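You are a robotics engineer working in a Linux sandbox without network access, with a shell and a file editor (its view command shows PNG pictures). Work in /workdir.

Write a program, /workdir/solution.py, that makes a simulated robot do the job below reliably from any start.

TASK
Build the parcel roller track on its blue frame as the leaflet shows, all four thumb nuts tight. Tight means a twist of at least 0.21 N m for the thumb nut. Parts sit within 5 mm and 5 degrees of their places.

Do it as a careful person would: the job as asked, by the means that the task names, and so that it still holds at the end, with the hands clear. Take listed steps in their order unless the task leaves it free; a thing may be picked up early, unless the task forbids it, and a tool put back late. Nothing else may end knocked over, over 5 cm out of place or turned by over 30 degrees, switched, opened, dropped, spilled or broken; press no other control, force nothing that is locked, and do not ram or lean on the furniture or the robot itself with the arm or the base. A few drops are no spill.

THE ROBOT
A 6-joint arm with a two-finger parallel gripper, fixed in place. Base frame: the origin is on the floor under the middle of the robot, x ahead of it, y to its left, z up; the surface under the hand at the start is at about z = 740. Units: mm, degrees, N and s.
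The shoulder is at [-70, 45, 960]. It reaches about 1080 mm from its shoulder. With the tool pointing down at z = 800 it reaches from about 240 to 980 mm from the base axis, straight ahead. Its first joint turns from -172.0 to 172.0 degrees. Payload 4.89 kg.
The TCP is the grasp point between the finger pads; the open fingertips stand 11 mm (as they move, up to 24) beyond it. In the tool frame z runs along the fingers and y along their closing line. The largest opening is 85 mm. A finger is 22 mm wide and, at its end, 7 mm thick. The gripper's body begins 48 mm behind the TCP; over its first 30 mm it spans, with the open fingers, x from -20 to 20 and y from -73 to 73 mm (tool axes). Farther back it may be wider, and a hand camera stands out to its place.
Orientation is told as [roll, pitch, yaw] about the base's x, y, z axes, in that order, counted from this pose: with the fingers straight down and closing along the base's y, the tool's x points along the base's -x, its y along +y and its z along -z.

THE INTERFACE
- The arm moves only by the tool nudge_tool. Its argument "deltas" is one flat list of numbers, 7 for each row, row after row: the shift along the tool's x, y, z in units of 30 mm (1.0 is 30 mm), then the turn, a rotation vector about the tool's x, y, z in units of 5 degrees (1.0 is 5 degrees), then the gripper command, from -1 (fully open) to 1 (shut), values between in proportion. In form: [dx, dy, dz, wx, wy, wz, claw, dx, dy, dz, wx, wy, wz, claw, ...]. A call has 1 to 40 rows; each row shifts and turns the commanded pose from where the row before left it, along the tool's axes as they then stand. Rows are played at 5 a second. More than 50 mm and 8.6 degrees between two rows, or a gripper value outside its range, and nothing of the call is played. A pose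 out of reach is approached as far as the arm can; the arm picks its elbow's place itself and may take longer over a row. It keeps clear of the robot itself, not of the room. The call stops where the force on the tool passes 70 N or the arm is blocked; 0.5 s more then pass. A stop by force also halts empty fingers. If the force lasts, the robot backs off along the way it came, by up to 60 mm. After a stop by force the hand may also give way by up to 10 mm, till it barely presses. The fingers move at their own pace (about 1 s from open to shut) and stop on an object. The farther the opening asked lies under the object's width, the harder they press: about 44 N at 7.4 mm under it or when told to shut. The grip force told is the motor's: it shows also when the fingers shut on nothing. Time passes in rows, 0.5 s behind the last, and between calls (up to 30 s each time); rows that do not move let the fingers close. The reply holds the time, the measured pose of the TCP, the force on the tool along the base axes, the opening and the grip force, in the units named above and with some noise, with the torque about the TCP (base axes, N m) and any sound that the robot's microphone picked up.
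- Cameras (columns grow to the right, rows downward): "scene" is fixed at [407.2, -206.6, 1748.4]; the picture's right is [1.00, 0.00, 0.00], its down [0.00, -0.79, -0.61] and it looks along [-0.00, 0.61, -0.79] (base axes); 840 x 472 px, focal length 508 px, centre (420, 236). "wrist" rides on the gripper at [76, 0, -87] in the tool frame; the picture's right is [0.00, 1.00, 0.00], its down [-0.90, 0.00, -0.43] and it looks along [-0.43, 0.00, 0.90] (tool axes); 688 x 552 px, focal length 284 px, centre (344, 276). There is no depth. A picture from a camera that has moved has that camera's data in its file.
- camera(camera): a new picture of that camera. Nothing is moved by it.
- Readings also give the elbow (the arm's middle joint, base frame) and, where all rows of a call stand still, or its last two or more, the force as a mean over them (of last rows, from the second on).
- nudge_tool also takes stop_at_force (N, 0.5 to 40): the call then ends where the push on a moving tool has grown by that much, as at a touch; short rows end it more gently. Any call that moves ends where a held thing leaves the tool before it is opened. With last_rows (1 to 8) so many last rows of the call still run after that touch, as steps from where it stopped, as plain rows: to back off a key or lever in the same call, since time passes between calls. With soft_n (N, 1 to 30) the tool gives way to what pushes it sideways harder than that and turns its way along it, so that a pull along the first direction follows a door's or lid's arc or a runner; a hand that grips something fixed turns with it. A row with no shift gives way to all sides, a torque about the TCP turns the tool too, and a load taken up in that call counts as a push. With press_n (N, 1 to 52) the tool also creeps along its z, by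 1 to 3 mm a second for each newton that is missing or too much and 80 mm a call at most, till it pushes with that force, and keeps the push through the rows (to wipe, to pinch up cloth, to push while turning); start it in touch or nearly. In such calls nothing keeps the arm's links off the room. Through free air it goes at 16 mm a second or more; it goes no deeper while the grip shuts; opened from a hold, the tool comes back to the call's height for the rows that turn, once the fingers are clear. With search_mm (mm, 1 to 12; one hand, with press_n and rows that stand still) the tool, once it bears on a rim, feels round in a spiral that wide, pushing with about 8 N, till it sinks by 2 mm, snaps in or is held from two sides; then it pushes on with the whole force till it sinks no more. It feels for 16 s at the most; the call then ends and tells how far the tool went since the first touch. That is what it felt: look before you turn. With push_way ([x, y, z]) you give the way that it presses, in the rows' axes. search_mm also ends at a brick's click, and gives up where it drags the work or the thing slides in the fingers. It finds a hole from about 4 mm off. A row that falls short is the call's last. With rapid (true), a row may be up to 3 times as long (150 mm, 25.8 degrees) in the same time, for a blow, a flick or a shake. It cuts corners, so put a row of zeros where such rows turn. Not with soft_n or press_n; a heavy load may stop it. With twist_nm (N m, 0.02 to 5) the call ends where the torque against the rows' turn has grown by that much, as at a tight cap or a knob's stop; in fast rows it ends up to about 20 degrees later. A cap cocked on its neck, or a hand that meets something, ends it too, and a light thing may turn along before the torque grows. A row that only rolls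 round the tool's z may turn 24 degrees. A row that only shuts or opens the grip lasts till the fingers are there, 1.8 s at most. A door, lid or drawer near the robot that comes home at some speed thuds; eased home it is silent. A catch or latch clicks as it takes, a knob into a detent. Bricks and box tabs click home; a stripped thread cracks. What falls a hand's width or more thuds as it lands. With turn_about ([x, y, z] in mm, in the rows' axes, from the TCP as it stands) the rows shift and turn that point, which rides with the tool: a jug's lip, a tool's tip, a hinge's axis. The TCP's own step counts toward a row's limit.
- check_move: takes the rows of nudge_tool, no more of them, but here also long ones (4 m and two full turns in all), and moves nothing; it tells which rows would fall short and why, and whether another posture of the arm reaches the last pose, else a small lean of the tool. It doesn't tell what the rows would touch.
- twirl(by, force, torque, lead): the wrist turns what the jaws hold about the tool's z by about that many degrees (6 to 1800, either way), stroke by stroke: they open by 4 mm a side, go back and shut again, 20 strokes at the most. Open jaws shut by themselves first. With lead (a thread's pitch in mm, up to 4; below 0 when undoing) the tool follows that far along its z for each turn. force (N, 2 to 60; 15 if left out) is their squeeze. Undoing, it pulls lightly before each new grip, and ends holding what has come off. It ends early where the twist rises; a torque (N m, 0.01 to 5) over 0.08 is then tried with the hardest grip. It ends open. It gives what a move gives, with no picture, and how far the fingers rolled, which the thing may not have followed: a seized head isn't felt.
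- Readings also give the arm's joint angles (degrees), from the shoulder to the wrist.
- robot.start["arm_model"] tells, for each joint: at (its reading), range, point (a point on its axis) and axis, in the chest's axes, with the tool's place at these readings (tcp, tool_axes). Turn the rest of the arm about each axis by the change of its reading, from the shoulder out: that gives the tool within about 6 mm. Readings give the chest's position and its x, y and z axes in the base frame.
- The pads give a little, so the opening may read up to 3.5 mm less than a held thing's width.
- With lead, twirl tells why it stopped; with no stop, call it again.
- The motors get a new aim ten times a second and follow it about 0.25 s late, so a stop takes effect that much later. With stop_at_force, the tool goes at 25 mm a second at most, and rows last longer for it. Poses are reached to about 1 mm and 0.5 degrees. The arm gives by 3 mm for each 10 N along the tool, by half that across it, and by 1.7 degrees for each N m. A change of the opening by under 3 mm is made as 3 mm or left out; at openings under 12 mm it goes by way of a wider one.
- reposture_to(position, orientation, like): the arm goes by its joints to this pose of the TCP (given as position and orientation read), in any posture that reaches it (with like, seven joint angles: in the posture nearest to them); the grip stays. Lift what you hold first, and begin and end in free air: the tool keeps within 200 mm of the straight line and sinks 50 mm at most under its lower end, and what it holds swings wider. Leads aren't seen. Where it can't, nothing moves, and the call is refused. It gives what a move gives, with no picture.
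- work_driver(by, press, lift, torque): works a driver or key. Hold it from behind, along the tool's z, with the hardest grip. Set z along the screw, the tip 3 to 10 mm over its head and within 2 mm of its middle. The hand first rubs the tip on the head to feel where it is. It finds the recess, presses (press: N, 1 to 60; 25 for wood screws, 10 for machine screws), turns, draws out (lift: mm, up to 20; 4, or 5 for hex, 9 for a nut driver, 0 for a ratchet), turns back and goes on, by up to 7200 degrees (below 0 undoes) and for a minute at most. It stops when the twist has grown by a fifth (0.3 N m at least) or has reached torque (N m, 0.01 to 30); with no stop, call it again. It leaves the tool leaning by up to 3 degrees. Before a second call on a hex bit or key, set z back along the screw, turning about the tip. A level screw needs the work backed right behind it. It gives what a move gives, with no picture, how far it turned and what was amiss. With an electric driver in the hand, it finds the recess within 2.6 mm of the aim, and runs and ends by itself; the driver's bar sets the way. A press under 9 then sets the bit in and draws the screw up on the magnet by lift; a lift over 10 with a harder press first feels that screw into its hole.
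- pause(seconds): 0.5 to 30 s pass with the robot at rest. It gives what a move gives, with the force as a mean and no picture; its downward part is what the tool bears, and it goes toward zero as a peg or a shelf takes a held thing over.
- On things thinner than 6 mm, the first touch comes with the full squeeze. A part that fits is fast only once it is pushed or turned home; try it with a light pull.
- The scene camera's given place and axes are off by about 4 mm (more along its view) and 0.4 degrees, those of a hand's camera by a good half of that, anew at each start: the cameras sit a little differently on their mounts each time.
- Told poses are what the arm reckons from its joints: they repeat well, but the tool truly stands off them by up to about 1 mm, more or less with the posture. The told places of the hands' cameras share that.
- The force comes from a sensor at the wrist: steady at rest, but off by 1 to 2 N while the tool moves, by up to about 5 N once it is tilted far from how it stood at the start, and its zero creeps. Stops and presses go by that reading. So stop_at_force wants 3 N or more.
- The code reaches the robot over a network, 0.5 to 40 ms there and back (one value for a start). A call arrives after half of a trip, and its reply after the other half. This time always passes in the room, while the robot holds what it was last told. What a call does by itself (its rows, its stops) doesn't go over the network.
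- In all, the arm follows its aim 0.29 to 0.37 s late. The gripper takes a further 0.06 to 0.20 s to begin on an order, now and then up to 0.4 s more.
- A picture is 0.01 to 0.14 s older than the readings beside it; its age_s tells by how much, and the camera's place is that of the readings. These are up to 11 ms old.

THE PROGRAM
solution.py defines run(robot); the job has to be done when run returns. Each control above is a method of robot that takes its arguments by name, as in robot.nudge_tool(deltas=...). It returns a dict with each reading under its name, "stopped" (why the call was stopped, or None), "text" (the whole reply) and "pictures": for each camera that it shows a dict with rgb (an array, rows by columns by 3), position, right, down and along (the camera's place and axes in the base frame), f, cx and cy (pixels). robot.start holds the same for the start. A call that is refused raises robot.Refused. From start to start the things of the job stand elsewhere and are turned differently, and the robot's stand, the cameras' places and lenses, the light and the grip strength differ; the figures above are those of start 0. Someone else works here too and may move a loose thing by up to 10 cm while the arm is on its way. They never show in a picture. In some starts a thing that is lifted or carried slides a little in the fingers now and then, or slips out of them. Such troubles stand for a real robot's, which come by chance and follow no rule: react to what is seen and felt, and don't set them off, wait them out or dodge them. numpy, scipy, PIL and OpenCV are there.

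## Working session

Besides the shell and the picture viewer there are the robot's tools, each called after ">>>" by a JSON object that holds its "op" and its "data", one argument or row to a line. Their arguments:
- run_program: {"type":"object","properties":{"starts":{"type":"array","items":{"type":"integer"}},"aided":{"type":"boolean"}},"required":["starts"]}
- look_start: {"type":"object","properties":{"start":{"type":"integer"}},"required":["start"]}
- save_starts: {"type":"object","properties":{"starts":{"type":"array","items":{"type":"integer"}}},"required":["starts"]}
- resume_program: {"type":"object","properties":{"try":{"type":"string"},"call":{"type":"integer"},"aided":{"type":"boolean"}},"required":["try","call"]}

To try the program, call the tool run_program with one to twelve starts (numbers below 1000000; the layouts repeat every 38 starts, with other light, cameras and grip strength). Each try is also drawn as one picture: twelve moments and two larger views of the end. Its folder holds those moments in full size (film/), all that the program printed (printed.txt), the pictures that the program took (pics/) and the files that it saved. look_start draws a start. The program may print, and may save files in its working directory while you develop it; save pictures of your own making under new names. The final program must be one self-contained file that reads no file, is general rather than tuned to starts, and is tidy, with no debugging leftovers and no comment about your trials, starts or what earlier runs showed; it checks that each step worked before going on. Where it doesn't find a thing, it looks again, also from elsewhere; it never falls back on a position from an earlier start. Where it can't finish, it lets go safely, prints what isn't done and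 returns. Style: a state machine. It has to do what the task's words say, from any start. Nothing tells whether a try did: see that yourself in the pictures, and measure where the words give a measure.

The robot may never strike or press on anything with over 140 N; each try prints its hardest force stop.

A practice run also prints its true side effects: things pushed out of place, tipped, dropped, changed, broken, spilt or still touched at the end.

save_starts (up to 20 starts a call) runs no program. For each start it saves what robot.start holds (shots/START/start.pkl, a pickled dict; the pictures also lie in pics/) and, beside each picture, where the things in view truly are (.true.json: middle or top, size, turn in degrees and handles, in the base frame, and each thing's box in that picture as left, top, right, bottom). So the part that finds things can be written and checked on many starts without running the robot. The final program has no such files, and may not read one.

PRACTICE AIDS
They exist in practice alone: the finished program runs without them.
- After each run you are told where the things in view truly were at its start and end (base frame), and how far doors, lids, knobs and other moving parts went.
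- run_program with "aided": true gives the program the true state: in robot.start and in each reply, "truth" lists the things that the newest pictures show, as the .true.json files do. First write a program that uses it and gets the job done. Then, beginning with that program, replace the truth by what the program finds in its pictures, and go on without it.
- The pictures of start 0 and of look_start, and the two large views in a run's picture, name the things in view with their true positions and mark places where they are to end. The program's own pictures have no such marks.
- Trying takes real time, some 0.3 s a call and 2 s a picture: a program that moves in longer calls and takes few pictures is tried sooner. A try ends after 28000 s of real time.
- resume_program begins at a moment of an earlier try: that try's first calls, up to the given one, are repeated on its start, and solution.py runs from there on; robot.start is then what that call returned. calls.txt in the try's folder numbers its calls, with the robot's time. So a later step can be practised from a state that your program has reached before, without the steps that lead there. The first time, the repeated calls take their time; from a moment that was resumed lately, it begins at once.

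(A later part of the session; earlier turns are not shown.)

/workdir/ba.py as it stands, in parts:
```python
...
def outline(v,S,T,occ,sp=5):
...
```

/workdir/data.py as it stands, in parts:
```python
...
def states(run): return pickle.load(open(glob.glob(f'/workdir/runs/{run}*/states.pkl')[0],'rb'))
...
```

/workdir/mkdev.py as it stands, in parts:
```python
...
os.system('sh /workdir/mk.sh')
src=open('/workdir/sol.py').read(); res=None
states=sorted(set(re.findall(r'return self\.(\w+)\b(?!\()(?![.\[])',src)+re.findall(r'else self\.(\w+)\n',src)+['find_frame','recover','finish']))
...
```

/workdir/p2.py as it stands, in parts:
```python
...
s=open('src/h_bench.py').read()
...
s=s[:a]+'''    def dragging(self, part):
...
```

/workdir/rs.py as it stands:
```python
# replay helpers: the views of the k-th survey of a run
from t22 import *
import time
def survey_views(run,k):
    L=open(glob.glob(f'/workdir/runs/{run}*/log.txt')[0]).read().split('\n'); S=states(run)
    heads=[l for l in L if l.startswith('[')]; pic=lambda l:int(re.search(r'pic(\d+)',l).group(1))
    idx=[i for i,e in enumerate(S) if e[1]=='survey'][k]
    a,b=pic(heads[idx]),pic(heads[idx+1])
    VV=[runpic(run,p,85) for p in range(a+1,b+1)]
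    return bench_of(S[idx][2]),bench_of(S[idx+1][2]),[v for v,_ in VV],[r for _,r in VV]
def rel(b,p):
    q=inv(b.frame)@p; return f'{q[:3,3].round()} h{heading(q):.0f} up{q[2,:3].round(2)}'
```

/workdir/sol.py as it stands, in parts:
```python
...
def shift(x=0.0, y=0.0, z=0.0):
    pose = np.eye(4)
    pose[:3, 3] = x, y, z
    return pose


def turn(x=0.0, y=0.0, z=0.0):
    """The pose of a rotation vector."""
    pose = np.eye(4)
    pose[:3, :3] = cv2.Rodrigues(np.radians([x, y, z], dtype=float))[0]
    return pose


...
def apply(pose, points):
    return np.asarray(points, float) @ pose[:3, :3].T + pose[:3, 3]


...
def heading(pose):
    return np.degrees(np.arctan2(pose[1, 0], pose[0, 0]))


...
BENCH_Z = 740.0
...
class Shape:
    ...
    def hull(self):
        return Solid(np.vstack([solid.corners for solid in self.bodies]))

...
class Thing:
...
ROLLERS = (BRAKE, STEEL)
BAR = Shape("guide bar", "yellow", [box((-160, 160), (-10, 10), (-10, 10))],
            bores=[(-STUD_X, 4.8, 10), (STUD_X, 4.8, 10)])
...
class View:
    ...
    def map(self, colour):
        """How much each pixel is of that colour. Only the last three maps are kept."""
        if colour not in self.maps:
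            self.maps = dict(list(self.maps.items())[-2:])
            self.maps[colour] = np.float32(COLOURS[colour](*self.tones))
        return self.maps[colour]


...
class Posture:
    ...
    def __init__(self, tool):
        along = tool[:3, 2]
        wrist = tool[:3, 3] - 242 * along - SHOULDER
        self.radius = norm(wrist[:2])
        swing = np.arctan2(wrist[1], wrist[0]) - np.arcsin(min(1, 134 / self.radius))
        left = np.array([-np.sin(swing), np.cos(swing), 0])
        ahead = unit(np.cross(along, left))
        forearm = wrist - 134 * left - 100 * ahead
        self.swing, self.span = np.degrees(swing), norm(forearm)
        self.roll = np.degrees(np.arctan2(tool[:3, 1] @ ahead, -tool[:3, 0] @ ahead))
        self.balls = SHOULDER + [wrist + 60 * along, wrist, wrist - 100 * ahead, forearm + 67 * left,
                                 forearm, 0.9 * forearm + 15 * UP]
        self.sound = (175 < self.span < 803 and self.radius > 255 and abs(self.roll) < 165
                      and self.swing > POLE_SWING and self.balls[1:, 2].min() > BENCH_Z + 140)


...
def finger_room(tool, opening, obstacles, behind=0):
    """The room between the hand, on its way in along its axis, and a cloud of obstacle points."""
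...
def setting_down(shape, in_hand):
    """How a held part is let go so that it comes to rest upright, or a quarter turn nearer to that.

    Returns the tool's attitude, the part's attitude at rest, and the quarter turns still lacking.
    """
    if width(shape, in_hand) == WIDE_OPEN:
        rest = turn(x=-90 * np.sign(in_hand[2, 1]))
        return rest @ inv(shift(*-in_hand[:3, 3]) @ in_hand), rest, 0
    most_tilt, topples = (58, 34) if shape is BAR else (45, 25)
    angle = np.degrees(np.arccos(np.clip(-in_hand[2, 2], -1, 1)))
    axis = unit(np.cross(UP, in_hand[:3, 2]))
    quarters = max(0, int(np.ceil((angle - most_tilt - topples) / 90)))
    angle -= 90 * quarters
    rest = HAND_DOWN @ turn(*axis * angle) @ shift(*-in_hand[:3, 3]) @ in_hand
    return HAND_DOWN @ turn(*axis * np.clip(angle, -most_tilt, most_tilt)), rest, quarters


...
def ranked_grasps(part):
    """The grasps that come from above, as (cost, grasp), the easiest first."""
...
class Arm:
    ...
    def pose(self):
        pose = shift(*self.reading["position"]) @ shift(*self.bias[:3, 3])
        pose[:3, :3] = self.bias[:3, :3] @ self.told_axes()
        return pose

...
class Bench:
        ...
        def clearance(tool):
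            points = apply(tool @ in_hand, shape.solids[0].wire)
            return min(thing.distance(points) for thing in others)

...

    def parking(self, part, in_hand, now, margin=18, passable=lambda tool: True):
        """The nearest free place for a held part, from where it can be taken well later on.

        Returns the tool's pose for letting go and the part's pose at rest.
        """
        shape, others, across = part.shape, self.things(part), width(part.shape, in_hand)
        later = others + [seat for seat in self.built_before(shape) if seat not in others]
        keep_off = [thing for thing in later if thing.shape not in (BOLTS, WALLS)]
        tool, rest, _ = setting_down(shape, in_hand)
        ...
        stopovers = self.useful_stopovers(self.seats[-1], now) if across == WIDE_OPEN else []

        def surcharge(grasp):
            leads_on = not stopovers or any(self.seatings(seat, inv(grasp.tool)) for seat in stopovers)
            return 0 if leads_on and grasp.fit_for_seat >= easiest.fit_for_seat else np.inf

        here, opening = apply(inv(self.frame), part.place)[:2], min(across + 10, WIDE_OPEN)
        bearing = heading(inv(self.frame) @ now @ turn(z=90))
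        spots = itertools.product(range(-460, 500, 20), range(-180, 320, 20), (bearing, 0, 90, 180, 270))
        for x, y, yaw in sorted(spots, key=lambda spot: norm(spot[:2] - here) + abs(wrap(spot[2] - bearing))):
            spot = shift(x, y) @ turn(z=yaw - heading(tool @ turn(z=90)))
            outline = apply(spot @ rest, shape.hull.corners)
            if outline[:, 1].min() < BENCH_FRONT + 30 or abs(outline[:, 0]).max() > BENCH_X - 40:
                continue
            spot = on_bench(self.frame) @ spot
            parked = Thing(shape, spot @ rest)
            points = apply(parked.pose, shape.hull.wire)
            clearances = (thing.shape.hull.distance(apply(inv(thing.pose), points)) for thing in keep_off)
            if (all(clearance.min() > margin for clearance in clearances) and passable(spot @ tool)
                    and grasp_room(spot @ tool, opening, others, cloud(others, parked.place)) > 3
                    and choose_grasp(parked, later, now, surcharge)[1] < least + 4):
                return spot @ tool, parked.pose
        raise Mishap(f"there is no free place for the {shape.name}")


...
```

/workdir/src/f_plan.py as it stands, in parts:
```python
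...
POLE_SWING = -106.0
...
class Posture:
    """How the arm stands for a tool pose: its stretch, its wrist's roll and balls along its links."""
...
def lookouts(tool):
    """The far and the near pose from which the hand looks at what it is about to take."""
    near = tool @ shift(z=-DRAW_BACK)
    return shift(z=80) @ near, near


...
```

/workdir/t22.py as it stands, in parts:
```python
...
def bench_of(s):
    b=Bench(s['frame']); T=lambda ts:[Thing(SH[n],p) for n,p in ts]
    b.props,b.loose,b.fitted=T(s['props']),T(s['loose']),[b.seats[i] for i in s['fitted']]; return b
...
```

>>> {"op": "run_program", "data": {
  "starts": [214,215,216,217,218,219,220,221,222,223],
  "aided": true
}}

```text
start 214: the program ran to its end; ended at 1337 s after 806 calls; force stops 0; side effects: none; picture: runs/050_start214/film.png
truly, at the start (base frame, mm): steel roller middle [401.0, 916.0, 754.0], turned -85.0 degrees; steel roller middle [77.0, 660.0, 763.0], turned 35.0 degrees; steel roller middle [155.0, 715.0, 763.0], turned 35.0 degrees; brake roller middle [234.0, 770.0, 763.0], turned 35.0 degrees; steel roller middle [283.0, 400.0, 754.0], turned -136.0 degrees; steel roller middle [194.0, 742.0, 763.0], turned 35.0 degrees; brake roller middle [38.0, 632.0, 763.0], turned 35.0 degrees; guide bar middle [553.0, 312.0, 750.0], turned 47.0 degrees; guide bar middle [589.0, 279.0, 750.0], turned 45.0 degrees; end stop middle [696.0, 224.0, 790.0], turned -46.0 degrees; thumb nut middle [634.0, 256.0, 749.0], turned -141.0 degrees; thumb nut middle [354.0, 268.0, 749.0], turned 154.0 degrees; thumb nut middle [594.0, 147.0, 749.0], turned 40.0 degrees; thumb nut middle [410.0, 336.0, 749.0], turned -114.0 degrees; slotted block middle [696.0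, 224.0, 755.0], turned -46.0 degrees
truly, at the end (base frame, mm): steel roller middle [464.0, 441.0, 775.0], turned -45.0 degrees; steel roller middle [302.0, 603.0, 775.0], turned -45.0 degrees; steel roller middle [335.0, 570.0, 775.0], turned -45.0 degrees; brake roller middle [497.0, 409.0, 775.0], turned -45.0 degrees; steel roller middle [433.0, 473.0, 775.0], turned 135.0 degrees; steel roller middle [367.0, 538.0, 775.0], turned 135.0 degrees; brake roller middle [400.0, 506.0, 775.0], turned 135.0 degrees; guide bar middle [462.0, 568.0, 795.0], turned 135.0 degrees; guide bar middle [337.0, 443.0, 795.0], turned 135.0 degrees; end stop middle [522.0, 382.0, 794.0], turned 135.0 degrees; thumb nut middle [380.0, 649.0, 821.0], turned 83.0 degrees; thumb nut middle [543.0, 486.0, 821.0], turned 83.0 degrees; thumb nut middle [256.0, 525.0, 821.0], turned -97.0 degrees; thumb nut middle [419.0, 362.0, 821.0], turned 128.0 degrees; leaflet middle [675.0, 633.0, 873.0], turned -51.0 degrees; roller cradle middle [155.0, 715.0, 754.0], turned 35.0 degrees
lift: stopped in row 6: the held thing left the tool; the commanded pose is now th
carry: stopped in row 12: the held thing left the tool; the commanded pose is now 
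approach: the thumb nut isn't where it was
approach: the thumb nut isn't where it was
set_in: the end stop doesn't go in
carry: stopped in row 5: the held thing left the tool; the commanded pose is now t
The track is built and its four thumb nuts are tight.
END sim 1337s real 1263s cpu 185 calls 806 pics 278

start 215: the program ran to its end; ended at 1057 s after 641 calls; force stops 0; side effects: none; picture: runs/050_start215/film.png
truly, at the start (base frame, mm): steel roller middle [349.0, 915.0, 754.0], turned -112.0 degrees; steel roller middle [211.0, 483.0, 754.0], turned 24.0 degrees; steel roller middle [137.0, 722.0, 763.0], turned 44.0 degrees; brake roller middle [206.0, 789.0, 763.0], turned 44.0 degrees; steel roller middle [102.0, 689.0, 763.0], turned 44.0 degrees; steel roller middle [339.0, 581.0, 758.0], turned 5.0 degrees; brake roller middle [33.0, 623.0, 763.0], turned 44.0 degrees; guide bar middle [545.0, 317.0, 750.0], turned 46.0 degrees; guide bar middle [626.0, 311.0, 750.0], turned 44.0 degrees; end stop middle [715.0, 258.0, 790.0], turned -54.0 degrees; thumb nut middle [716.0, 153.0, 749.0], turned 3.0 degrees; thumb nut middle [590.0, 141.0, 749.0], turned -68.0 degrees; thumb nut middle [616.0, 213.0, 749.0], turned -61.0 degrees; thumb nut middle [364.0, 336.0, 749.0], turned -40.0 degrees
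truly, at the end (base frame, mm): steel roller middle [465.0, 441.0, 775.0], turned -45.0 degrees; steel roller middle [432.0, 473.0, 775.0], turned -45.0 degrees; steel roller middle [335.0, 571.0, 775.0], turned -45.0 degrees; brake roller middle [399.0, 506.0, 775.0], turned -45.0 degrees; steel roller middle [302.0, 604.0, 775.0], turned -45.0 degrees; steel roller middle [367.0, 538.0, 775.0], turned 135.0 degrees; brake roller middle [497.0, 409.0, 775.0], turned -45.0 degrees; guide bar middle [462.0, 568.0, 795.0], turned 135.0 degrees; guide bar middle [337.0, 443.0, 795.0], turned 135.0 degrees; end stop middle [523.0, 381.0, 794.0], turned -45.0 degrees; thumb nut middle [543.0, 486.0, 821.0], turned 37.0 degrees; thumb nut middle [380.0, 649.0, 821.0], turned 173.0 degrees; thumb nut middle [419.0, 362.0, 821.0], turned 37.0 degrees; thumb nut middle [256.0, 525.0, 821.0], turned -142.0 degrees; leaflet middle [631.0, 706.0, 873.0], turned -51.0 degrees; roller cradle middle [136.0, 722.0, 754.0], turned 44.0 degrees
The track is built and its four thumb nuts are tight.
END sim 1056s real 1067s cpu 135 calls 641 pics 211

start 216: the program ran to its end; ended at 891 s after 541 calls; force stops 0; side effects: none; picture: runs/050_start216/film.png
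truly, at the start (base frame, mm): steel roller middle [199.0, 720.0, 763.0], turned 43.0 degrees; steel roller middle [23.0, 557.0, 763.0], turned 43.0 degrees; steel roller middle [94.0, 622.0, 763.0], turned 43.0 degrees; brake roller middle [300.0, 846.0, 754.0], turned -12.0 degrees; steel roller middle [59.0, 590.0, 763.0], turned 43.0 degrees; steel roller middle [129.0, 655.0, 763.0], turned 43.0 degrees; brake roller middle [224.0, 350.0, 754.0], turned -121.0 degrees; guide bar middle [476.0, 289.0, 750.0], turned 50.0 degrees; guide bar middle [495.0, 217.0, 750.0], turned 47.0 degrees; end stop middle [692.0, 223.0, 790.0], turned -22.0 degrees; thumb nut middle [505.0, 95.0, 749.0], turned -156.0 degrees; thumb nut middle [632.0, 141.0, 749.0], turned 49.0 degrees; thumb nut middle [567.0, 150.0, 749.0], turned 122.0 degrees; thumb nut middle [579.0, -27.0, 749.0], turned 166.0 degrees; roller cradle middle [94.0, 622.0, 754.0], turned 43.0 degrees
truly, at the end (base frame, mm): steel roller middle [394.0, 370.0, 775.0], turned -45.0 degrees; steel roller middle [232.0, 533.0, 775.0], turned -45.0 degrees; steel roller middle [296.0, 467.0, 775.0], turned -45.0 degrees; brake roller middle [329.0, 435.0, 775.0], turned -45.0 degrees; steel roller middle [263.0, 500.0, 775.0], turned -45.0 degrees; steel roller middle [362.0, 402.0, 775.0], turned -45.0 degrees; brake roller middle [426.0, 338.0, 775.0], turned -45.0 degrees; guide bar middle [267.0, 373.0, 795.0], turned -45.0 degrees; guide bar middle [392.0, 497.0, 795.0], turned 135.0 degrees; end stop middle [451.0, 311.0, 794.0], turned -45.0 degrees; thumb nut middle [310.0, 578.0, 821.0], turned 83.0 degrees; thumb nut middle [348.0, 291.0, 821.0], turned 83.0 degrees; thumb nut middle [472.0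, 416.0, 821.0], turned 128.0 degrees; thumb nut middle [185.0, 454.0, 821.0], turned -97.0 degrees; leaflet middle [574.0, 612.0, 873.0], turned -43.0 degrees; roller cradle middle [94.0, 622.0, 754.0], turned 43.0 degrees
approach: the guide bar isn't where it was
The track is built and its four thumb nuts are tight.
END sim 891s real 936s cpu 119 calls 541 pics 183

start 217: the program ran to its end; ended at 748 s after 445 calls; force stops 0; side effects: none; picture: runs/050_start217/film.png
truly, at the start (base frame, mm): steel roller middle [920.0, -212.0, 763.0], turned -45.0 degrees; steel roller middle [751.0, -43.0, 763.0], turned -45.0 degrees; steel roller middle [1033.0, -310.0, 754.0], turned -66.0 degrees; brake roller middle [886.0, -178.0, 763.0], turned -45.0 degrees; steel roller middle [784.0, -77.0, 763.0], turned -45.0 degrees; steel roller middle [852.0, -144.0, 763.0], turned -45.0 degrees; brake roller middle [717.0, -9.0, 763.0], turned -45.0 degrees; guide bar middle [432.0, -491.0, 750.0], turned -43.0 degrees; guide bar middle [414.0, -574.0, 750.0], turned -42.0 degrees; end stop middle [318.0, -599.0, 790.0], turned -114.0 degrees; thumb nut middle [630.0, -406.0, 749.0], turned 44.0 degrees; thumb nut middle [182.0, -607.0, 749.0], turned 175.0 degrees; thumb nut middle [587.0, -345.0, 749.0], turned 56.0 degrees; thumb nut middle [384.0, -710.0, 749.0], turned 85.0 degrees
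truly, at the end (base frame, mm): steel roller middle [579.0, -397.0, 775.0], turned -135.0 degrees; steel roller middle [709.0, -267.0, 775.0], turned -135.0 degrees; steel roller middle [547.0, -430.0, 775.0], turned 45.0 degrees; brake roller middle [514.0, -462.0, 775.0], turned -135.0 degrees; steel roller middle [677.0, -299.0, 775.0], turned -135.0 degrees; steel roller middle [644.0, -332.0, 775.0], turned -135.0 degrees; brake roller middle [612.0, -364.0, 775.0], turned -135.0 degrees; guide bar middle [444.0, -476.0, 750.0], turned -45.0 degrees; guide bar middle [414.0, -574.0, 750.0], turned -42.0 degrees; end stop middle [318.0, -599.0, 790.0], turned -114.0 degrees; thumb nut middle [697.0, -478.0, 749.0], turned 44.0 degrees; thumb nut middle [182.0, -607.0, 749.0], turned 175.0 degrees; thumb nut middle [512.0, -266.0, 749.0], turned 70.0 degrees; thumb nut middle [384.0, -710.0, 749.0], turned 85.0 degrees; leaflet middle [828.0, -605.0, 873.0], turned -144.0 degrees; roller cradle middle [818.0, -110.0, 754.0], turned -45.0 degrees
park: there is no free place for the guide bar
park: there is no free place for the guide bar
park: there is no free place for the guide bar
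Not fitted: guide bar, guide bar, thumb nut, thumb nut, thumb nut, thumb nut, end stop
END sim 748s real 853s cpu 137 calls 445 pics 158

start 218: the program ran to its end; ended at 615 s after 357 calls; force stops 0; side effects: none; picture: runs/050_start218/film.png
truly, at the start (base frame, mm): steel roller middle [296.0, 857.0, 758.0], turned -46.0 degrees; steel roller middle [90.0, 674.0, 763.0], turned 50.0 degrees; steel roller middle [151.0, 747.0, 763.0], turned 50.0 degrees; brake roller middle [356.0, 541.0, 754.0], turned 89.0 degrees; steel roller middle [120.0, 710.0, 763.0], turned 50.0 degrees; steel roller middle [182.0, 784.0, 763.0], turned 50.0 degrees; brake roller middle [82.0, 578.0, 757.0], turned -143.0 degrees; guide bar middle [544.0, 335.0, 750.0], turned 35.0 degrees; guide bar middle [582.0, 271.0, 750.0], turned 46.0 degrees; end stop middle [735.0, 316.0, 790.0], turned -25.0 degrees; thumb nut middle [363.0, 324.0, 749.0], turned 123.0 degrees; thumb nut middle [650.0, 62.0, 749.0], turned 57.0 degrees; thumb nut middle [632.0, 147.0, 749.0], turned -100.0 degrees; thumb nut middle [534.0, 146.0, 749.0], turned 86.0 degrees; slotted block middle [735.0, 316.0, 755.0], turned -25.0 degrees; leaflet middle [648.0, 652.0, 873.0], turned -46.0 degrees
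truly, at the end (base frame, mm): steel roller middle [465.0, 441.0, 775.0], turned -45.0 degrees; steel roller middle [302.0, 604.0, 775.0], turned -45.0 degrees; steel roller middle [367.0, 538.0, 775.0], turned -45.0 degrees; brake roller middle [400.0, 506.0, 775.0], turned 135.0 degrees; steel roller middle [334.0, 571.0, 775.0], turned -45.0 degrees; steel roller middle [432.0, 473.0, 775.0], turned -45.0 degrees; brake roller middle [497.0, 409.0, 775.0], turned 135.0 degrees; guide bar middle [472.0, 459.0, 799.0], turned 99.0 degrees; guide bar middle [582.0, 271.0, 750.0], turned 46.0 degrees; end stop middle [735.0, 316.0, 790.0], turned -25.0 degrees; thumb nut middle [363.0, 324.0, 749.0], turned 123.0 degrees; thumb nut middle [650.0, 62.0, 749.0], turned 57.0 degrees; thumb nut middle [632.0, 147.0, 749.0], turned -100.0 degrees; thumb nut middle [534.0, 146.0, 749.0], turned 86.0 degrees; leaflet middle [648.0, 652.0, 873.0], turned -46.0 degrees; roller cradle middle [151.0, 747.0, 754.0], turned 50.0 degrees
park: there is no free place for the guide bar
park: there is no free place for the guide bar
park: there is no free place for the guide bar
Not fitted: guide bar, guide bar, thumb nut, thumb nut, thumb nut, thumb nut, end stop
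END sim 615s real 655s cpu 95 calls 357 pics 127

start 219: the program ran to its end; ended at 774 s after 481 calls; force stops 0; side effects: track nut0 on the floor; picture: runs/050_start219/film.png
truly, at the start (base frame, mm): steel roller middle [789.0, 473.0, 757.0], turned -89.0 degrees; steel roller middle [469.0, 482.0, 763.0], turned 1.0 degrees; steel roller middle [564.0, 484.0, 763.0], turned 1.0 degrees; brake roller middle [660.0, 485.0, 763.0], turned 1.0 degrees; steel roller middle [516.0, 483.0, 763.0], turned 1.0 degrees; steel roller middle [612.0, 484.0, 763.0], turned 1.0 degrees; brake roller middle [421.0, 481.0, 763.0], turned 1.0 degrees; guide bar middle [558.0, -118.0, 750.0], turned 4.0 degrees; guide bar middle [692.0, -193.0, 750.0], turned 1.0 degrees; end stop middle [564.0, -259.0, 790.0], turned -89.0 degrees; thumb nut middle [535.0, 30.0, 749.0], turned -104.0 degrees; thumb nut middle [451.0, -291.0, 749.0], turned -52.0 degrees; thumb nut middle [751.0, -355.0, 749.0], turned 153.0 degrees; thumb nut middle [473.0, -180.0, 749.0], turned -105.0 degrees; leaflet middle [893.0, 78.0, 873.0], turned -82.0 degrees
truly, at the end (base frame, mm): steel roller middle [590.0, 217.0, 775.0], turned -90.0 degrees; steel roller middle [590.0, 263.0, 775.0], turned -90.0 degrees; steel roller middle [590.0, 79.0, 775.0], turned -90.0 degrees; brake roller middle [590.0, 125.0, 775.0], turned 90.0 degrees; steel roller middle [590.0, 171.0, 775.0], turned -90.0 degrees; steel roller middle [590.0, 33.0, 775.0], turned -90.0 degrees; brake roller middle [590.0, -13.0, 775.0], turned -90.0 degrees; guide bar middle [503.0, 125.0, 795.0], turned 90.0 degrees; guide bar middle [679.0, 124.0, 795.0], turned 90.0 degrees; end stop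 middle [564.0, -259.0, 790.0], turned -89.0 degrees; thumb nut middle [502.0, 240.0, 821.0], turned 38.0 degrees; thumb nut middle [678.0, 10.0, 821.0], turned 173.0 degrees; thumb nut middle [678.0, 240.0, 821.0], turned -53.0 degrees; leaflet middle [893.0, 78.0, 873.0], turned -82.0 degrees; roller cradle middle [564.0, 484.0, 754.0], turned 1.0 degrees; slotted block middle [564.0, -259.0, 755.0], turned -89.0 degrees
choose: no thumb nut can be taken
choose: no thumb nut can be taken
choose: no thumb nut can be taken
choose: no thumb nut can be taken
Not fitted: thumb nut, end stop
END sim 774s real 812s cpu 87 calls 481 pics 180

start 220: the program ran to its end; ended at 790 s after 448 calls; force stops 0; side effects: none; picture: runs/050_start220/film.png
truly, at the start (base frame, mm): steel roller middle [286.0, 852.0, 763.0], turned 46.0 degrees; steel roller middle [119.0, 681.0, 763.0], turned 46.0 degrees; steel roller middle [186.0, 749.0, 763.0], turned 46.0 degrees; brake roller middle [253.0, 817.0, 763.0], turned 46.0 degrees; steel roller middle [152.0, 715.0, 763.0], turned 46.0 degrees; steel roller middle [219.0, 783.0, 763.0], turned 46.0 degrees; brake roller middle [85.0, 647.0, 763.0], turned 46.0 degrees; guide bar middle [656.0, 342.0, 750.0], turned 46.0 degrees; guide bar middle [794.0, 376.0, 750.0], turned -133.0 degrees; end stop middle [734.0, 159.0, 790.0], turned -25.0 degrees; thumb nut middle [660.0, 459.0, 749.0], turned 44.0 degrees; thumb nut middle [350.0, 350.0, 749.0], turned -163.0 degrees; thumb nut middle [462.0, 465.0, 749.0], turned 146.0 degrees; thumb nut middle [560.0, 167.0, 749.0], turned -136.0 degrees; roller cradle middle [186.0, 749.0, 754.0], turned 46.0 degrees
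truly, at the end (base frame, mm): steel roller middle [467.0, 437.0, 775.0], turned -45.0 degrees; steel roller middle [337.0, 568.0, 775.0], turned -45.0 degrees; steel roller middle [369.0, 535.0, 775.0], turned -45.0 degrees; brake roller middle [532.0, 373.0, 775.0], turned -45.0 degrees; steel roller middle [500.0, 406.0, 775.0], turned -45.0 degrees; steel roller middle [402.0, 503.0, 775.0], turned -45.0 degrees; brake roller middle [435.0, 471.0, 775.0], turned -45.0 degrees; guide bar middle [548.0, 516.0, 790.0], turned 102.0 degrees; guide bar middle [794.0, 376.0, 750.0], turned -133.0 degrees; end stop middle [734.0, 159.0, 790.0], turned -25.0 degrees; thumb nut middle [660.0, 459.0, 749.0], turned 44.0 degrees; thumb nut middle [350.0, 350.0, 749.0], turned -163.0 degrees; thumb nut middle [548.0, 555.0, 749.0], turned 147.0 degrees; thumb nut middle [560.0, 167.0, 749.0], turned -136.0 degrees; leaflet middle [623.0, 710.0, 873.0], turned -40.0 degrees; roller cradle middle [186.0, 749.0, 754.0], turned 46.0 degrees
lift: stopped in row 8: the held thing left the tool; the commanded pose is now th
park: there is no free place for the guide bar
park: there is no free place for the guide bar
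park: there is no free place for the guide bar
Not fitted: guide bar, guide bar, thumb nut, thumb nut, thumb nut, thumb nut, end stop
END sim 790s real 831s cpu 130 calls 448 pics 164

start 221: the program ran to its end; ended at 1117 s after 650 calls; force stops 0; side effects: none; picture: runs/050_start221/film.png
truly, at the start (base frame, mm): steel roller middle [699.0, 516.0, 763.0], turned 0.0 degrees; steel roller middle [460.0, 515.0, 763.0], turned 0.0 degrees; steel roller middle [556.0, 516.0, 763.0], turned 0.0 degrees; brake roller middle [797.0, 565.0, 754.0], turned -25.0 degrees; steel roller middle [508.0, 516.0, 763.0], turned 0.0 degrees; steel roller middle [603.0, 516.0, 763.0], turned 0.0 degrees; brake roller middle [412.0, 515.0, 763.0], turned 0.0 degrees; guide bar middle [601.0, -49.0, 750.0], turned -11.0 degrees; guide bar middle [631.0, -138.0, 750.0], turned -2.0 degrees; end stop middle [662.0, -218.0, 790.0], turned -91.0 degrees; thumb nut middle [465.0, 175.0, 749.0], turned 100.0 degrees; thumb nut middle [438.0, 85.0, 749.0], turned -15.0 degrees; thumb nut middle [637.0, 157.0, 749.0], turned -140.0 degrees; thumb nut middle [554.0, 140.0, 749.0], turned 43.0 degrees
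truly, at the end (base frame, mm): steel roller middle [591.0, 83.0, 775.0], turned -90.0 degrees; steel roller middle [591.0, 313.0, 775.0], turned 90.0 degrees; steel roller middle [590.0, 221.0, 775.0], turned -90.0 degrees; brake roller middle [590.0, 37.0, 775.0], turned -90.0 degrees; steel roller middle [590.0, 267.0, 775.0], turned -90.0 degrees; steel roller middle [589.0, 129.0, 775.0], turned -90.0 degrees; brake roller middle [590.0, 175.0, 775.0], turned -90.0 degrees; guide bar middle [678.0, 175.0, 795.0], turned 90.0 degrees; guide bar middle [502.0, 175.0, 795.0], turned 90.0 degrees; end stop middle [662.0, -218.0, 790.0], turned -91.0 degrees; thumb nut middle [502.0, 290.0, 821.0], turned 37.0 degrees; thumb nut middle [678.0, 290.0, 821.0], turned 173.0 degrees; thumb nut middle [678.0, 60.0, 821.0], turned 128.0 degrees; leaflet middle [914.0, 198.0, 873.0], turned -91.0 degrees; roller cradle middle [556.0, 516.0, 754.0], turned 0.0 degrees; slotted block middle [662.0, -218.0, 755.0], turned -91.0 degrees
carry: stopped in row 10: the held thing left the tool; the commanded pose is now 
choose: no thumb nut can be taken
choose: no thumb nut can be taken
choose: no thumb nut can be taken
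Not fitted: thumb nut, end stop
END sim 1117s real 1088s cpu 172 calls 650 pics 232

start 222: the program ran to its end; ended at 890 s after 552 calls; force stops 0; side effects: none; picture: runs/050_start222/film.png
truly, at the start (base frame, mm): steel roller middle [232.0, 803.0, 763.0], turned 40.0 degrees; steel roller middle [49.0, 648.0, 763.0], turned 40.0 degrees; steel roller middle [122.0, 710.0, 763.0], turned 40.0 degrees; brake roller middle [195.0, 772.0, 763.0], turned 40.0 degrees; steel roller middle [333.0, 500.0, 754.0], turned -138.0 degrees; steel roller middle [204.0, 414.0, 754.0], turned 53.0 degrees; brake roller middle [13.0, 618.0, 763.0], turned 40.0 degrees; guide bar middle [526.0, 283.0, 750.0], turned 48.0 degrees; guide bar middle [566.0, 242.0, 750.0], turned 41.0 degrees; end stop middle [743.0, 281.0, 790.0], turned -8.0 degrees; thumb nut middle [622.0, 103.0, 749.0], turned -167.0 degrees; thumb nut middle [705.0, 120.0, 749.0], turned 4.0 degrees; thumb nut middle [650.0, 45.0, 749.0], turned 34.0 degrees; thumb nut middle [355.0, 280.0, 749.0], turned -143.0 degrees; roller cradle middle [122.0, 710.0, 754.0], turned 40.0 degrees; leaflet middle [652.0, 624.0, 873.0], turned -59.0 degrees
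truly, at the end (base frame, mm): steel roller middle [332.0, 503.0, 775.0], turned -45.0 degrees; steel roller middle [267.0, 568.0, 775.0], turned -45.0 degrees; steel roller middle [299.0, 536.0, 775.0], turned -45.0 degrees; brake roller middle [365.0, 471.0, 775.0], turned -45.0 degrees; steel roller middle [430.0, 405.0, 775.0], turned 135.0 degrees; steel roller middle [397.0, 438.0, 775.0], turned 135.0 degrees; brake roller middle [462.0, 373.0, 775.0], turned -45.0 degrees; guide bar middle [302.0, 408.0, 795.0], turned 135.0 degrees; guide bar middle [427.0, 532.0, 795.0], turned 135.0 degrees; end stop middle [487.0, 346.0, 794.0], turned -45.0 degrees; thumb nut middle [345.0, 614.0, 821.0], turned 127.0 degrees; thumb nut middle [221.0, 489.0, 821.0], turned 37.0 degrees; thumb nut middle [508.0, 451.0, 821.0], turned -8.0 degrees; thumb nut middle [383.0, 327.0, 821.0], turned -97.0 degrees; leaflet middle [652.0, 624.0, 873.0], turned -59.0 degrees; roller cradle middle [123.0, 710.0, 754.0], turned 40.0 degrees
The track is built and its four thumb nuts are tight.
END sim 890s real 937s cpu 115 calls 552 pics 183

start 223: the program ran to its end; ended at 1228 s after 695 calls; force stops 1, the hardest at 80 N; side effects: none; picture: runs/050_start223/film.png
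truly, at the start (base frame, mm): steel roller middle [640.0, 216.0, 754.0], turned -170.0 degrees; steel roller middle [471.0, 532.0, 763.0], turned 8.0 degrees; steel roller middle [565.0, 546.0, 763.0], turned 8.0 degrees; brake roller middle [868.0, 604.0, 754.0], turned 51.0 degrees; steel roller middle [518.0, 539.0, 763.0], turned 8.0 degrees; steel roller middle [612.0, 553.0, 763.0], turned 8.0 degrees; brake roller middle [423.0, 525.0, 763.0], turned 8.0 degrees; guide bar middle [666.0, -9.0, 750.0], turned -3.0 degrees; guide bar middle [622.0, -74.0, 750.0], turned 6.0 degrees; end stop middle [745.0, -149.0, 790.0], turned -90.0 degrees; thumb nut middle [579.0, -169.0, 749.0], turned -11.0 degrees; thumb nut middle [543.0, -245.0, 749.0], turned 41.0 degrees; thumb nut middle [530.0, 100.0, 749.0], turned -57.0 degrees; thumb nut middle [423.0, -130.0, 749.0], turned 67.0 degrees
truly, at the end (base frame, mm): steel roller middle [591.0, 363.0, 775.0], turned -90.0 degrees; steel roller middle [589.0, 317.0, 775.0], turned -90.0 degrees; steel roller middle [590.0, 179.0, 775.0], turned -90.0 degrees; brake roller middle [589.0, 87.0, 775.0], turned 90.0 degrees; steel roller middle [590.0, 271.0, 775.0], turned -90.0 degrees; steel roller middle [591.0, 133.0, 775.0], turned -90.0 degrees; brake roller middle [590.0, 225.0, 775.0], turned -90.0 degrees; guide bar middle [678.0, 225.0, 795.0], turned 90.0 degrees; guide bar middle [502.0, 225.0, 795.0], turned 90.0 degrees; end stop middle [591.0, 51.0, 794.0], turned 90.0 degrees; thumb nut middle [502.0, 110.0, 821.0], turned -53.0 degrees; thumb nut middle [678.0, 110.0, 821.0], turned -8.0 degrees; thumb nut middle [502.0, 340.0, 821.0], turned -142.0 degrees; thumb nut middle [678.0, 340.0,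 821.0], turned -7.0 degrees; leaflet middle [901.0, 251.0, 873.0], turned -80.0 degrees; roller cradle middle [565.0, 546.0, 754.0], turned 8.0 degrees
carry: stopped in row 4: the held thing left the tool; the commanded pose is now t
carry: stopped in row 11: the held thing left the tool; the commanded pose is now 
park: stopped in row 4: the force on the tool passed its limit at 80 N (the readin
park: stopped in row 6: the held thing left the tool; the commanded pose is now th
The track is built and its four thumb nuts are tight.
END sim 1228s real 1277s cpu 222 calls 695 pics 237
```

```bash
cd /workdir; for s in 217 218 220; do echo == $s; n=$(grep -n "no free place" runs/050_start$s/log.txt | head -1 | cut -d: -f1); sed -n "$((n-16)),$((n+8))p" runs/050_start$s/log.txt | grep -v "feel touch\|nudge_tool" | cut -c1-170; done; sed -n 1,40p dev_tail.py | grep -n "in_hand\|def _snap" 
```

```text
== 217
carry: the arm stopped on its way: DROP: the held thing left the tool
[574s #337 pic118 cpu112] recover guide bar [217. -38.  44.]
[575s #338 pic118 cpu112] survey guide bar [217. -38.  44.]
      review guide bar [ 1.87 -1.36  0.    0.   -0.    0.55] agree 0.01 0.01/715
      fallen guide bar [197. -39.  10.] -90 up [-0.  1.  0.] agree 0.94
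[606s #360 pic129 cpu127] choose guide bar [217. -38.  44.]
[606s #360 pic129 cpu128] approach guide bar [197. -39.  10.]
      follow guide bar True [-0.02 -0.01  0.74  0.    0.04  0.  ] agree 1.00/198
      follow guide bar True [ 0.21 -0.   -0.03  0.   -0.05 -0.  ] agree 1.00/136
[625s #364 pic131 cpu128] take guide bar [196. -39.  10.]
[632s #368 pic131 cpu128] lift guide bar [196. -39.  10.]
[635s #370 pic131 cpu128] park guide bar [196. -39.  10.]
park: there is no free place for the guide bar
[635s #370 pic131 cpu130] recover guide bar [196. -39.  10.]
[640s #373 pic131 cpu130] survey guide bar [196. -39.  10.]
[672s #395 pic142 cpu131] choose guide bar [196. -39.  10.]
[672s #395 pic142 cpu132] approach guide bar [196. -39.  10.]
      follow guide bar True [-0.21 -0.01  0.08  0.    0.05 -0.  ] agree 1.00/272
      follow guide bar True [ 0.11  0.    0.05 -0.   -0.    0.  ] agree 0.97/182
== 218
carry: the arm stopped on its way: DROP: the held thing left the tool
[429s #249 pic87 cpu70] recover guide bar [222. -19.  44.]
[430s #250 pic87 cpu70] survey guide bar [222. -19.  44.]
      review guide bar [ 0.57 -1.11  0.    0.    0.    0.69] agree 0.01 0.01/710
      fallen guide bar [84. 18. 59.] 144 up [-0.  1. -0.] agree 0.95
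[464s #272 pic98 cpu86] choose guide bar [222. -19.  44.]
[464s #272 pic98 cpu86] approach guide bar [84. 18. 59.]
      follow guide bar True [-1.78  0.    0.17 -0.    0.01 -0.  ] agree 1.00/256
      follow guide bar True [ 0.    0.01 -0.01 -0.   -0.01 -0.  ] agree 0.50/204
[485s #276 pic100 cpu87] take guide bar [85. 17. 59.]
[492s #280 pic100 cpu87] lift guide bar [85. 17. 59.]
[495s #282 pic100 cpu87] park guide bar [85. 17. 59.]
park: there is no free place for the guide bar
[495s #282 pic100 cpu88] recover guide bar [85. 17. 59.]
[501s #285 pic100 cpu88] survey guide bar [85. 17. 59.]
[534s #307 pic111 cpu90] choose guide bar [84. 19. 59.]
[534s #307 pic111 cpu90] approach guide bar [84. 19. 59.]
      follow guide bar True [-1.99  0.    0.05 -0.   -0.02 -0.  ] agree 1.00/256
      follow guide bar True [-0.    0.01 -0.19 -0.    0.03 -0.  ] agree 0.50/204
== 220
[513s #298 pic103 cpu87] recover guide bar [248.  65.  45.]
[515s #299 pic103 cpu87] survey guide bar [248.  65.  45.]
      review thumb nut [-0.14  0.74 -0.   -0.    0.    2.51] agree 0.06 0.06/250
      review guide bar [ 0.72 -0.64  0.    0.   -0.   -0.32] agree 0.00 0.00/862
      fallen guide bar [ 48. 112.  49.] 147 up [-0.23  0.9  -0.38] agree 0.97
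[588s #335 pic121 cpu105] choose guide bar [248.  65.  45.]
[588s #335 pic121 cpu105] approach guide bar [ 48. 112.  49.]
      follow guide bar True [-3.65 -5.32  0.54 -0.36 -0.06 -0.32] agree 0.93/239
      follow guide bar True [ 0.    5.31 -1.33  0.    0.04  0.31] agree 0.50/207
[596s #339 pic123 cpu106] take guide bar [ 50. 110.  50.]
[603s #343 pic123 cpu106] lift guide bar [ 50. 110.  50.]
[606s #345 pic123 cpu106] park guide bar [ 50. 110.  50.]
park: there is no free place for the guide bar
[606s #345 pic123 cpu107] recover guide bar [ 50. 110.  50.]
[612s #348 pic123 cpu107] survey guide bar [ 50. 110.  50.]
[672s #384 pic141 cpu115] choose guide bar [ 48. 113.  49.]
[672s #384 pic141 cpu115] approach guide bar [ 48. 113.  49.]
      follow guide bar True [ 2.79 -4.64 -0.23  0.34 -0.02  0.31] agree 1.00/242
      follow guide bar True [-0.    5.34  1.33 -0.01  0.05 -0.32] agree 0.50/208
31:def _snapshot(j):
36:                part=b.loose.index(j.part) if j.part in b.loose else None, seat=(b.seats + b.stopovers).index(j.seat) if j.seat else None, in_hand=None if j.in_hand is None else j.in_hand.copy(),
```

```bash
cd /workdir; cat > t54.py <<'X'
from rs import *
for run in '050_start217','050_start218','050_start220':
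    S=states(run); n,name,s=[e for e in S if e[1]=='park' and e[2]['part'] is not None and e[2]['loose'][e[2]['part']][0]=='guide bar'][0]
    b=bench_of(s); part=b.loose[s['part']]; ih=s['in_hand']; now=part.pose@inv(ih)
    tool,rest,q=setting_down(BAR,ih); print(ih.round(2)[:3].tolist(),q)
    print(' rest',rest.round(2)[:3].tolist(),'tool',tool[:3,2].round(2))
    rest=shift(z=-apply(rest,BAR.hull.corners)[:,2].min())@rest
    R=ranked_grasps(Thing(BAR,shift(z=BENCH_Z)@rest)); print(' least',R[0][0],R[0][1].fit_for_seat,len(R))
    try: t=time.time(); print(rel(b,b.parking(part,ih,now)[1]),time.time()-t)
    except Mishap as e: print(e,time.time()-t)
X
python3 t54.py; diff <(sed -n '/def parking/,/no free place/p' keep/sol_045.py) <(sed -n '/def parking/,/no free place/p' sol.py); ls -lt keep | head -12
```

```text
[[-1.0, -0.0, -0.0, -74.12], [0.0, 0.0, -1.0, 0.0], [0.0, -1.0, -0.0, 29.08]] 0
 rest [[1.0, -0.0, -0.0, 0.0], [0.0, 1.0, 0.0, 0.0], [-0.0, -0.0, 1.0, 0.0]] tool [ 0.   -0.85 -0.53]
 least 1.440000000000012 True 240
there is no free place for the guide bar 2.796924114227295
[[-1.0, -0.0, -0.0, -0.54], [0.0, -0.0, -1.0, 0.0], [0.0, -1.0, 0.0, 28.06]] 0
 rest [[1.0, -0.0, 0.0, 0.0], [0.0, 1.0, -0.0, 0.0], [0.0, 0.0, 1.0, 0.0]] tool [ 0.   -0.85 -0.53]
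 least 1.440000000000012 True 240
there is no free place for the guide bar 1.203382968902588
[[-1.0, -0.0, -0.0, 0.08], [0.0, 0.0, -1.0, 0.0], [0.0, -1.0, -0.0, 28.14]] 0
 rest [[1.0, 0.0, 0.0, 0.0], [-0.0, 1.0, -0.0, 0.0], [0.0, 0.0, 1.0, 0.0]] tool [ 0.   -0.85 -0.53]
 least 1.4400000000000361 True 240
there is no free place for the guide bar 1.5590627193450928
total 336
-rw-r--r-- 1 agent agent 84018 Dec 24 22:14 sol_049.py
-rw-r--r-- 1 agent agent 83899 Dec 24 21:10 sol_047.py
-rw-r--r-- 1 agent agent 83629 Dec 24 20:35 sol_045.py
drwxr-xr-x 2 agent agent  4096 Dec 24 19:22 src_1925
drwxr-xr-x 2 agent agent  4096 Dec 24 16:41 src_031
-rw-r--r-- 1 agent agent 74894 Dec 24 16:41 sol_031.py
```

```bash
cd /workdir; diff keep/src_1925/h_bench.py src/h_bench.py | grep -A25 -B3 "parking" | head -70; cat > t55.py <<'X'
from rs import *
import collections
run='050_start218'
S=states(run); n,name,s=[e for e in S if e[1]=='park' and e[2]['part'] is not None and e[2]['loose'][e[2]['part']][0]=='guide bar'][0]
b=bench_of(s); part=b.loose[s['part']]; ih=s['in_hand']; now=part.pose@inv(ih)
C=collections.Counter(); gr=sol.grasp_room; cg=sol.choose_grasp
def g2(tool,opening,things,obs):
    r=gr(tool,opening,things,obs)
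    if tool[2,2]>-0.6:
        C['inf' if r==-np.inf else round(r)]+=1
        if r>-99 and C[round(r)]==1: print(r,finger_room(tool,opening,obs,60),opening)
    return r
def c2(*a):
    r=cg(*a); C['cg',round(min(r[1],99),1)]+=1; return r
sol.grasp_room=g2; sol.choose_grasp=c2
try: b.parking(part,ih,now)
except Mishap as e: print(e)
print(C)
X
python3 t55.py
```

```text
>             way = path(first, last, 15, 15)
>             return len(way) > 1 and all(clearance(tool) > least for tool in way)
162c171,178
<         return first, self.parking(part, in_hand, first, 5, passable)[0]
---
>         if flat:
>             return first, self.parking(part, in_hand, first, 5, passable)[0]
>         rolls, ends = shape in ROLLERS, [(np.inf, None)]
>         for move in circle(20, 2, heading(first)) if rolls else circle(20, 8, heading(self.frame)):
>             if passable(last := shift(*move) @ first):
>                 moved = Thing(shape, shift(*move / (2 if rolls else 1)) @ pose)
>                 ends.append((choose_grasp(moved, others, first)[1], (first, last)))
>         return min(ends, key=lambda end: end[0])[1]
-19.139596227660377 -19.139596227660377 30
-21.08409307874581 -21.08409307874581 30
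-17.09642716754371 -17.09642716754371 30
-13.602284385541452 -13.602284385541452 30
-11.12748095920415 -11.12748095920415 30
-15.446032206886116 -15.446032206886116 30
-10.287743833125319 -10.287743833125319 30
there is no free place for the guide bar
Counter({'inf': 154, -17: 2, -19: 1, -21: 1, -14: 1, -11: 1, -15: 1, -10: 1})
```

```bash
cd /workdir; diff keep/src_1925/f_plan.py src/f_plan.py | head -60; cat > t55.py <<'X'
from rs import *
import collections
for run in '050_start217','050_start218','050_start220':
  S=states(run); n,name,s=[e for e in S if e[1]=='park' and e[2]['part'] is not None and e[2]['loose'][e[2]['part']][0]=='guide bar'][0]
  b=bench_of(s); part=b.loose[s['part']]; ih=s['in_hand']; now=part.pose@inv(ih)
  C=collections.Counter(); gr=grasp_room; P=[]
  def g2(tool,opening,things,obs):
    r=gr(tool,opening,things,obs)
    if tool[2,2]>-0.6:
        why=set()
        for st in tool, shift(z=35) @ tool, *lookouts(tool), shift(z=25) @ lookouts(tool)[0]:
            p=Posture(st)
            why|={k for k,bad in dict(near=p.span<=175,far=p.span>=803,rad=p.radius<=255,roll=abs(p.roll)>=165,swing=p.swing<=POLE_SWING,low=p.balls[1:,2].min()<=BENCH_Z+140).items() if bad}
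        C[tuple(sorted(why)) or ('room',r>3)]+=1
        if why=={'low'}: P.append(round(Posture(tool).balls[1:,2].min()-BENCH_Z))
    return r
  sol.grasp_room=g2
  try: b.parking(part,ih,now)
  except Mishap as e: print(e)
  print(C,sorted(P)[-8:]); print([(t.shape.name[:5],apply(inv(b.frame),t.place)[:2].round().tolist()) for t in b.loose+b.props], b.frame[:2,3].round(),round(heading(b.frame)))
X
python3 t55.py
```

```text
10c10
< DRAG_OPENING = 45
---
> DRAG_OPENINGS = {BRAKE: 45, STEEL: 45, BAR: 45, NUT: 0, STOP: 45}
28c28
<         self.sound = (self.span < 803 and self.radius > 255 and abs(self.roll) < 165
---
>         self.sound = (175 < self.span < 803 and self.radius > 255 and abs(self.roll) < 165
31a32,39
> def eased(tool):
>     """A tool pose moved a little way from the nearest limit of the arm's reach."""
>     posture = Posture(tool)
>     if posture.swing < POLE_SWING + 2:
>         return turn(z=1.5) @ tool
>     return shift(*tool[:2, 3] * (0.02 if posture.radius < 350 else -0.01)) @ tool
> 
> 
98c106
<     return best if most > 0 else None
---
>     return best if most > min(0, room([start]) - 1) else None
103c111,112
<     return {BAR: 20, NUT: 27, STOP: 85 if abs(in_hand[1, 2]) > 0.7 else 8}.get(shape, 28)
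---
>     upright, sideways = {BAR: (20, 20), NUT: (27, 18), STOP: (8, WIDE_OPEN)}.get(shape, (28, 28))
>     return sideways if abs(in_hand[1, 2]) > 0.7 else upright
125c134,137
<     """A way to hold a part: spin turns the part onto itself, and tool is the tool's pose on it then."""
---
>     """A way to hold a part: spin turns the part onto itself, and tool is the tool's pose on it then.
> 
>     The slack is how far the fingers may stay short of that pose.
>     """
129a142
>     slack: float
149c162,164
<                 *itertools.product((0,), (0,), overturned, (5, 1))]
---
>                 *itertools.product((0,), (0,), overturned, (5, 1)),
>                 *itertools.product((0,), (-90, 90), (0,), (3, -2, -5))]
>     slanted = [sign * pitch for pitch in (42, 47, 52, 60, 66, 90, 135, 180) for sign in (1, -1)]
151c166
<             *itertools.product((0,), (0,), (42, -42, 52, -52, 90, -90, 135, -135, 180), (-26,)),
---
>             *itertools.product((0,), (0,), slanted, (-26,)),
171c186
<         exact = {NUT: pitch == offset == 0, BAR: offset < 60 and abs(pitch + roll) <= 20,
---
>         exact = {NUT: pitch == roll == offset == 0, BAR: offset < 60 and abs(pitch + roll) <= 20,
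174c189,190
<         found += [Grasp(spin, tool, across, opening, cost + 1.5 * rank, exact)
---
>         slack = max(2.5, depth + (3 if shape is BAR else -2))
>         found += [Grasp(spin, tool, across, opening, slack, cost + 1.5 * rank, exact)
181a198
>     floor = min(BENCH_Z, part.skin[:, 2].min())
187c204
<         if tilt < 50 and apply(tool, pad_corners(grasp.opening, grasp.width))[:, 2].min() > BENCH_Z + 2:
---
>         if tilt < 50 and apply(tool, pad_corners(grasp.opening, grasp.width))[:, 2].min() > floor + 2:
there is no free place for the guide bar
Counter({('low',): 133, ('far',): 116, ('room', np.False_): 20, ('far', 'low'): 10}) [135, 136, 136, 136, 136, 136, 137, 140]
[('end s', [373.0, -42.0]), ('thumb', [476.0, -133.0]), ('thumb', [406.0, 83.0]), ('thumb', [20.0, 140.0]), ('guide', [288.0, 9.0]), ('thumb', [1.0, -140.0]), ('guide', [196.0, -39.0]), ('leafl', [2.0, 231.0]), ('cradl', [-326.0, -33.0]), ('slott', [374.0, -41.0])] [ 611. -365.] -135
there is no free place for the guide bar
Counter({('far',): 69, ('low',): 62, ('roll',): 12, ('far', 'low'): 11, ('room', np.False_): 8}) [113, 113, 114, 115, 116, 118, 118, 122]
[('end s', [371.0, 103.0]), ('thumb', [418.0, -89.0]), ('thumb', [102.0, -153.0]), ('thumb', [491.0, -137.0]), ('thumb', [349.0, -159.0]), ('guide', [295.0, -37.0]), ('guide', [85.0, 17.0]), ('leafl', [71.0, 186.0]), ('cradl', [-347.0, -5.0]), ('slott', [371.0, 103.0])] [401. 505.] -45
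there is no free place for the guide bar
Counter({('far',): 59, ('room', np.False_): 56, ('low',): 51, ('far', 'low'): 7, ('roll',): 4}) [138, 138, 139, 139, 139, 139, 139, 140]
[('end s', [431.0, -9.0]), ('thumb', [302.0, -126.0]), ('thumb', [25.0, -145.0]), ('thumb', [168.0, 151.0]), ('guide', [320.0, 187.0]), ('guide', [50.0, 110.0]), ('leafl', [-29.0, 209.0]), ('cradl', [-374.0, 21.0]), ('slott', [432.0, -9.0])] [435. 470.] -45
```

```bash
cd /workdir; cat > t56.py <<'X'
from rs import *
import glob,sys
from multiprocessing import Pool
RUNS=[d.split('/')[1] for d in sorted(glob.glob('runs/04[5-8]_*'))][:38]
def case(run,off,which):
    S=states(run); s=[e for e in S if e[1]=='choose'][0][2]; b=bench_of(s)
    b.loose=[t for t in b.loose if t.shape not in ROLLERS]; b.fitted=b.seats[:7]
    bars=sorted([t for t in b.loose if t.shape is BAR],key=lambda t:norm(t.place-b.frame[:3,3]))
    part=bars[0]
    ih=np.array([[-1,0,0,-off],[0,0,-1,0],[0,-1,0,28.5],[0,0,0,1.]])
    part.pose=part.pose@turn(x=90)
    now=min([part.pose@sp@inv(ih) for sp in (turn(),turn(x=180),turn(z=180),turn(z=180)@turn(x=180))],key=lambda t:t[2,2]+abs(Posture(t).roll)/1000)
    part.pose=now@ih
    return b,part,ih,now
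def one(a):
    b,part,ih,now=case(*a); t=time.time()
    try: r=b.parking(part,ih,now); return 1,time.time()-t,apply(inv(b.frame),r[1][:3,3])[:2].round()
    except Mishap: return 0,time.time()-t,None
if __name__=='__main__':
  for off in 0,75:
    with Pool(2) as p: R=p.map(one,[(r,off,0) for r in RUNS])
    print(off,''.join(str(r[0]) for r in R),sum(r[0] for r in R),round(max(r[1] for r in R),1),flush=True)
X
time python3 t56.py
```

```text
0 01011110011110110100000000100001011101 18 3.7
75 01001100001100110010000000100001011101 14 3.9
real	1m3.220s
user	1m26.590s
sys	0m12.321s
```

```bash
cd /workdir; cat > t57.py <<'X'
import sys,re
src=open('/workdir/sol.py').read()
v=sys.argv[1]
if 'a' in v: src=src.replace("(bearing, 0, 90, 180, 270))","(bearing, *range(0, 360, 15)))")
if 'b' in v: src=src.replace("margin=18","margin=8")
if 'c' in v: src=src.replace("BENCH_Z + 140","BENCH_Z + 100")
if 't' in v: src=src.replace("(58, 34)","(52, 40)")
if 'g' in v:
    src=src.replace("spots = itertools.product(range(-460, 500, 20), range(-180, 320, 20)","spots = itertools.product(range(-60, 61, 20), range(-40, 41, 20)").replace("spot = shift(x, y) @ turn(z=yaw","spot = shift(x, y, 49) @ turn(z=yaw").replace("all(clearance.min() > margin for clearance in clearances)","abs(outline[:, 1]).max() < 70 and abs(outline[:,0]).max()<200")
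import types; m=types.ModuleType('sol'); sys.modules['sol']=m; exec(compile(src,'sol','exec'),m.__dict__)
from t56 import *
for off in 0,75:
    with Pool(2) as p: R=p.map(one,[(r,off,0) for r in RUNS])
    print(v,off,''.join(str(r[0]) for r in R),sum(r[0] for r in R),round(max(r[1] for r in R),1),flush=True)
X
for v in g gc gt a at c; do timeout 250 python3 t57.py $v; done
```

```text
g 0 00000000000000000000000000000000000000 0 0.5
g 75 00000000000000000000000000000000000000 0 0.7
gc 0 00000000000000000000000000000000000000 0 0.5
gc 75 00000000000000000000000000000000000000 0 0.8
gt 0 00000011000000000001100000010010010110 9 1.0
gt 75 00000000000000000000000000000000000000 0 1.1
a 0 11111110011111110110111011110101111111 31 7.0
a 75 11111110011110110110111010100101111101 27 9.1
at 0 11111111111111111111111011111111111111 37 6.1
at 75 11111111111111111111111011110111111111 36 6.1
c 0 01011111111111110110000000110011011101 24 2.8
c 75 01011110101101110010100010111011011111 24 3.1
```

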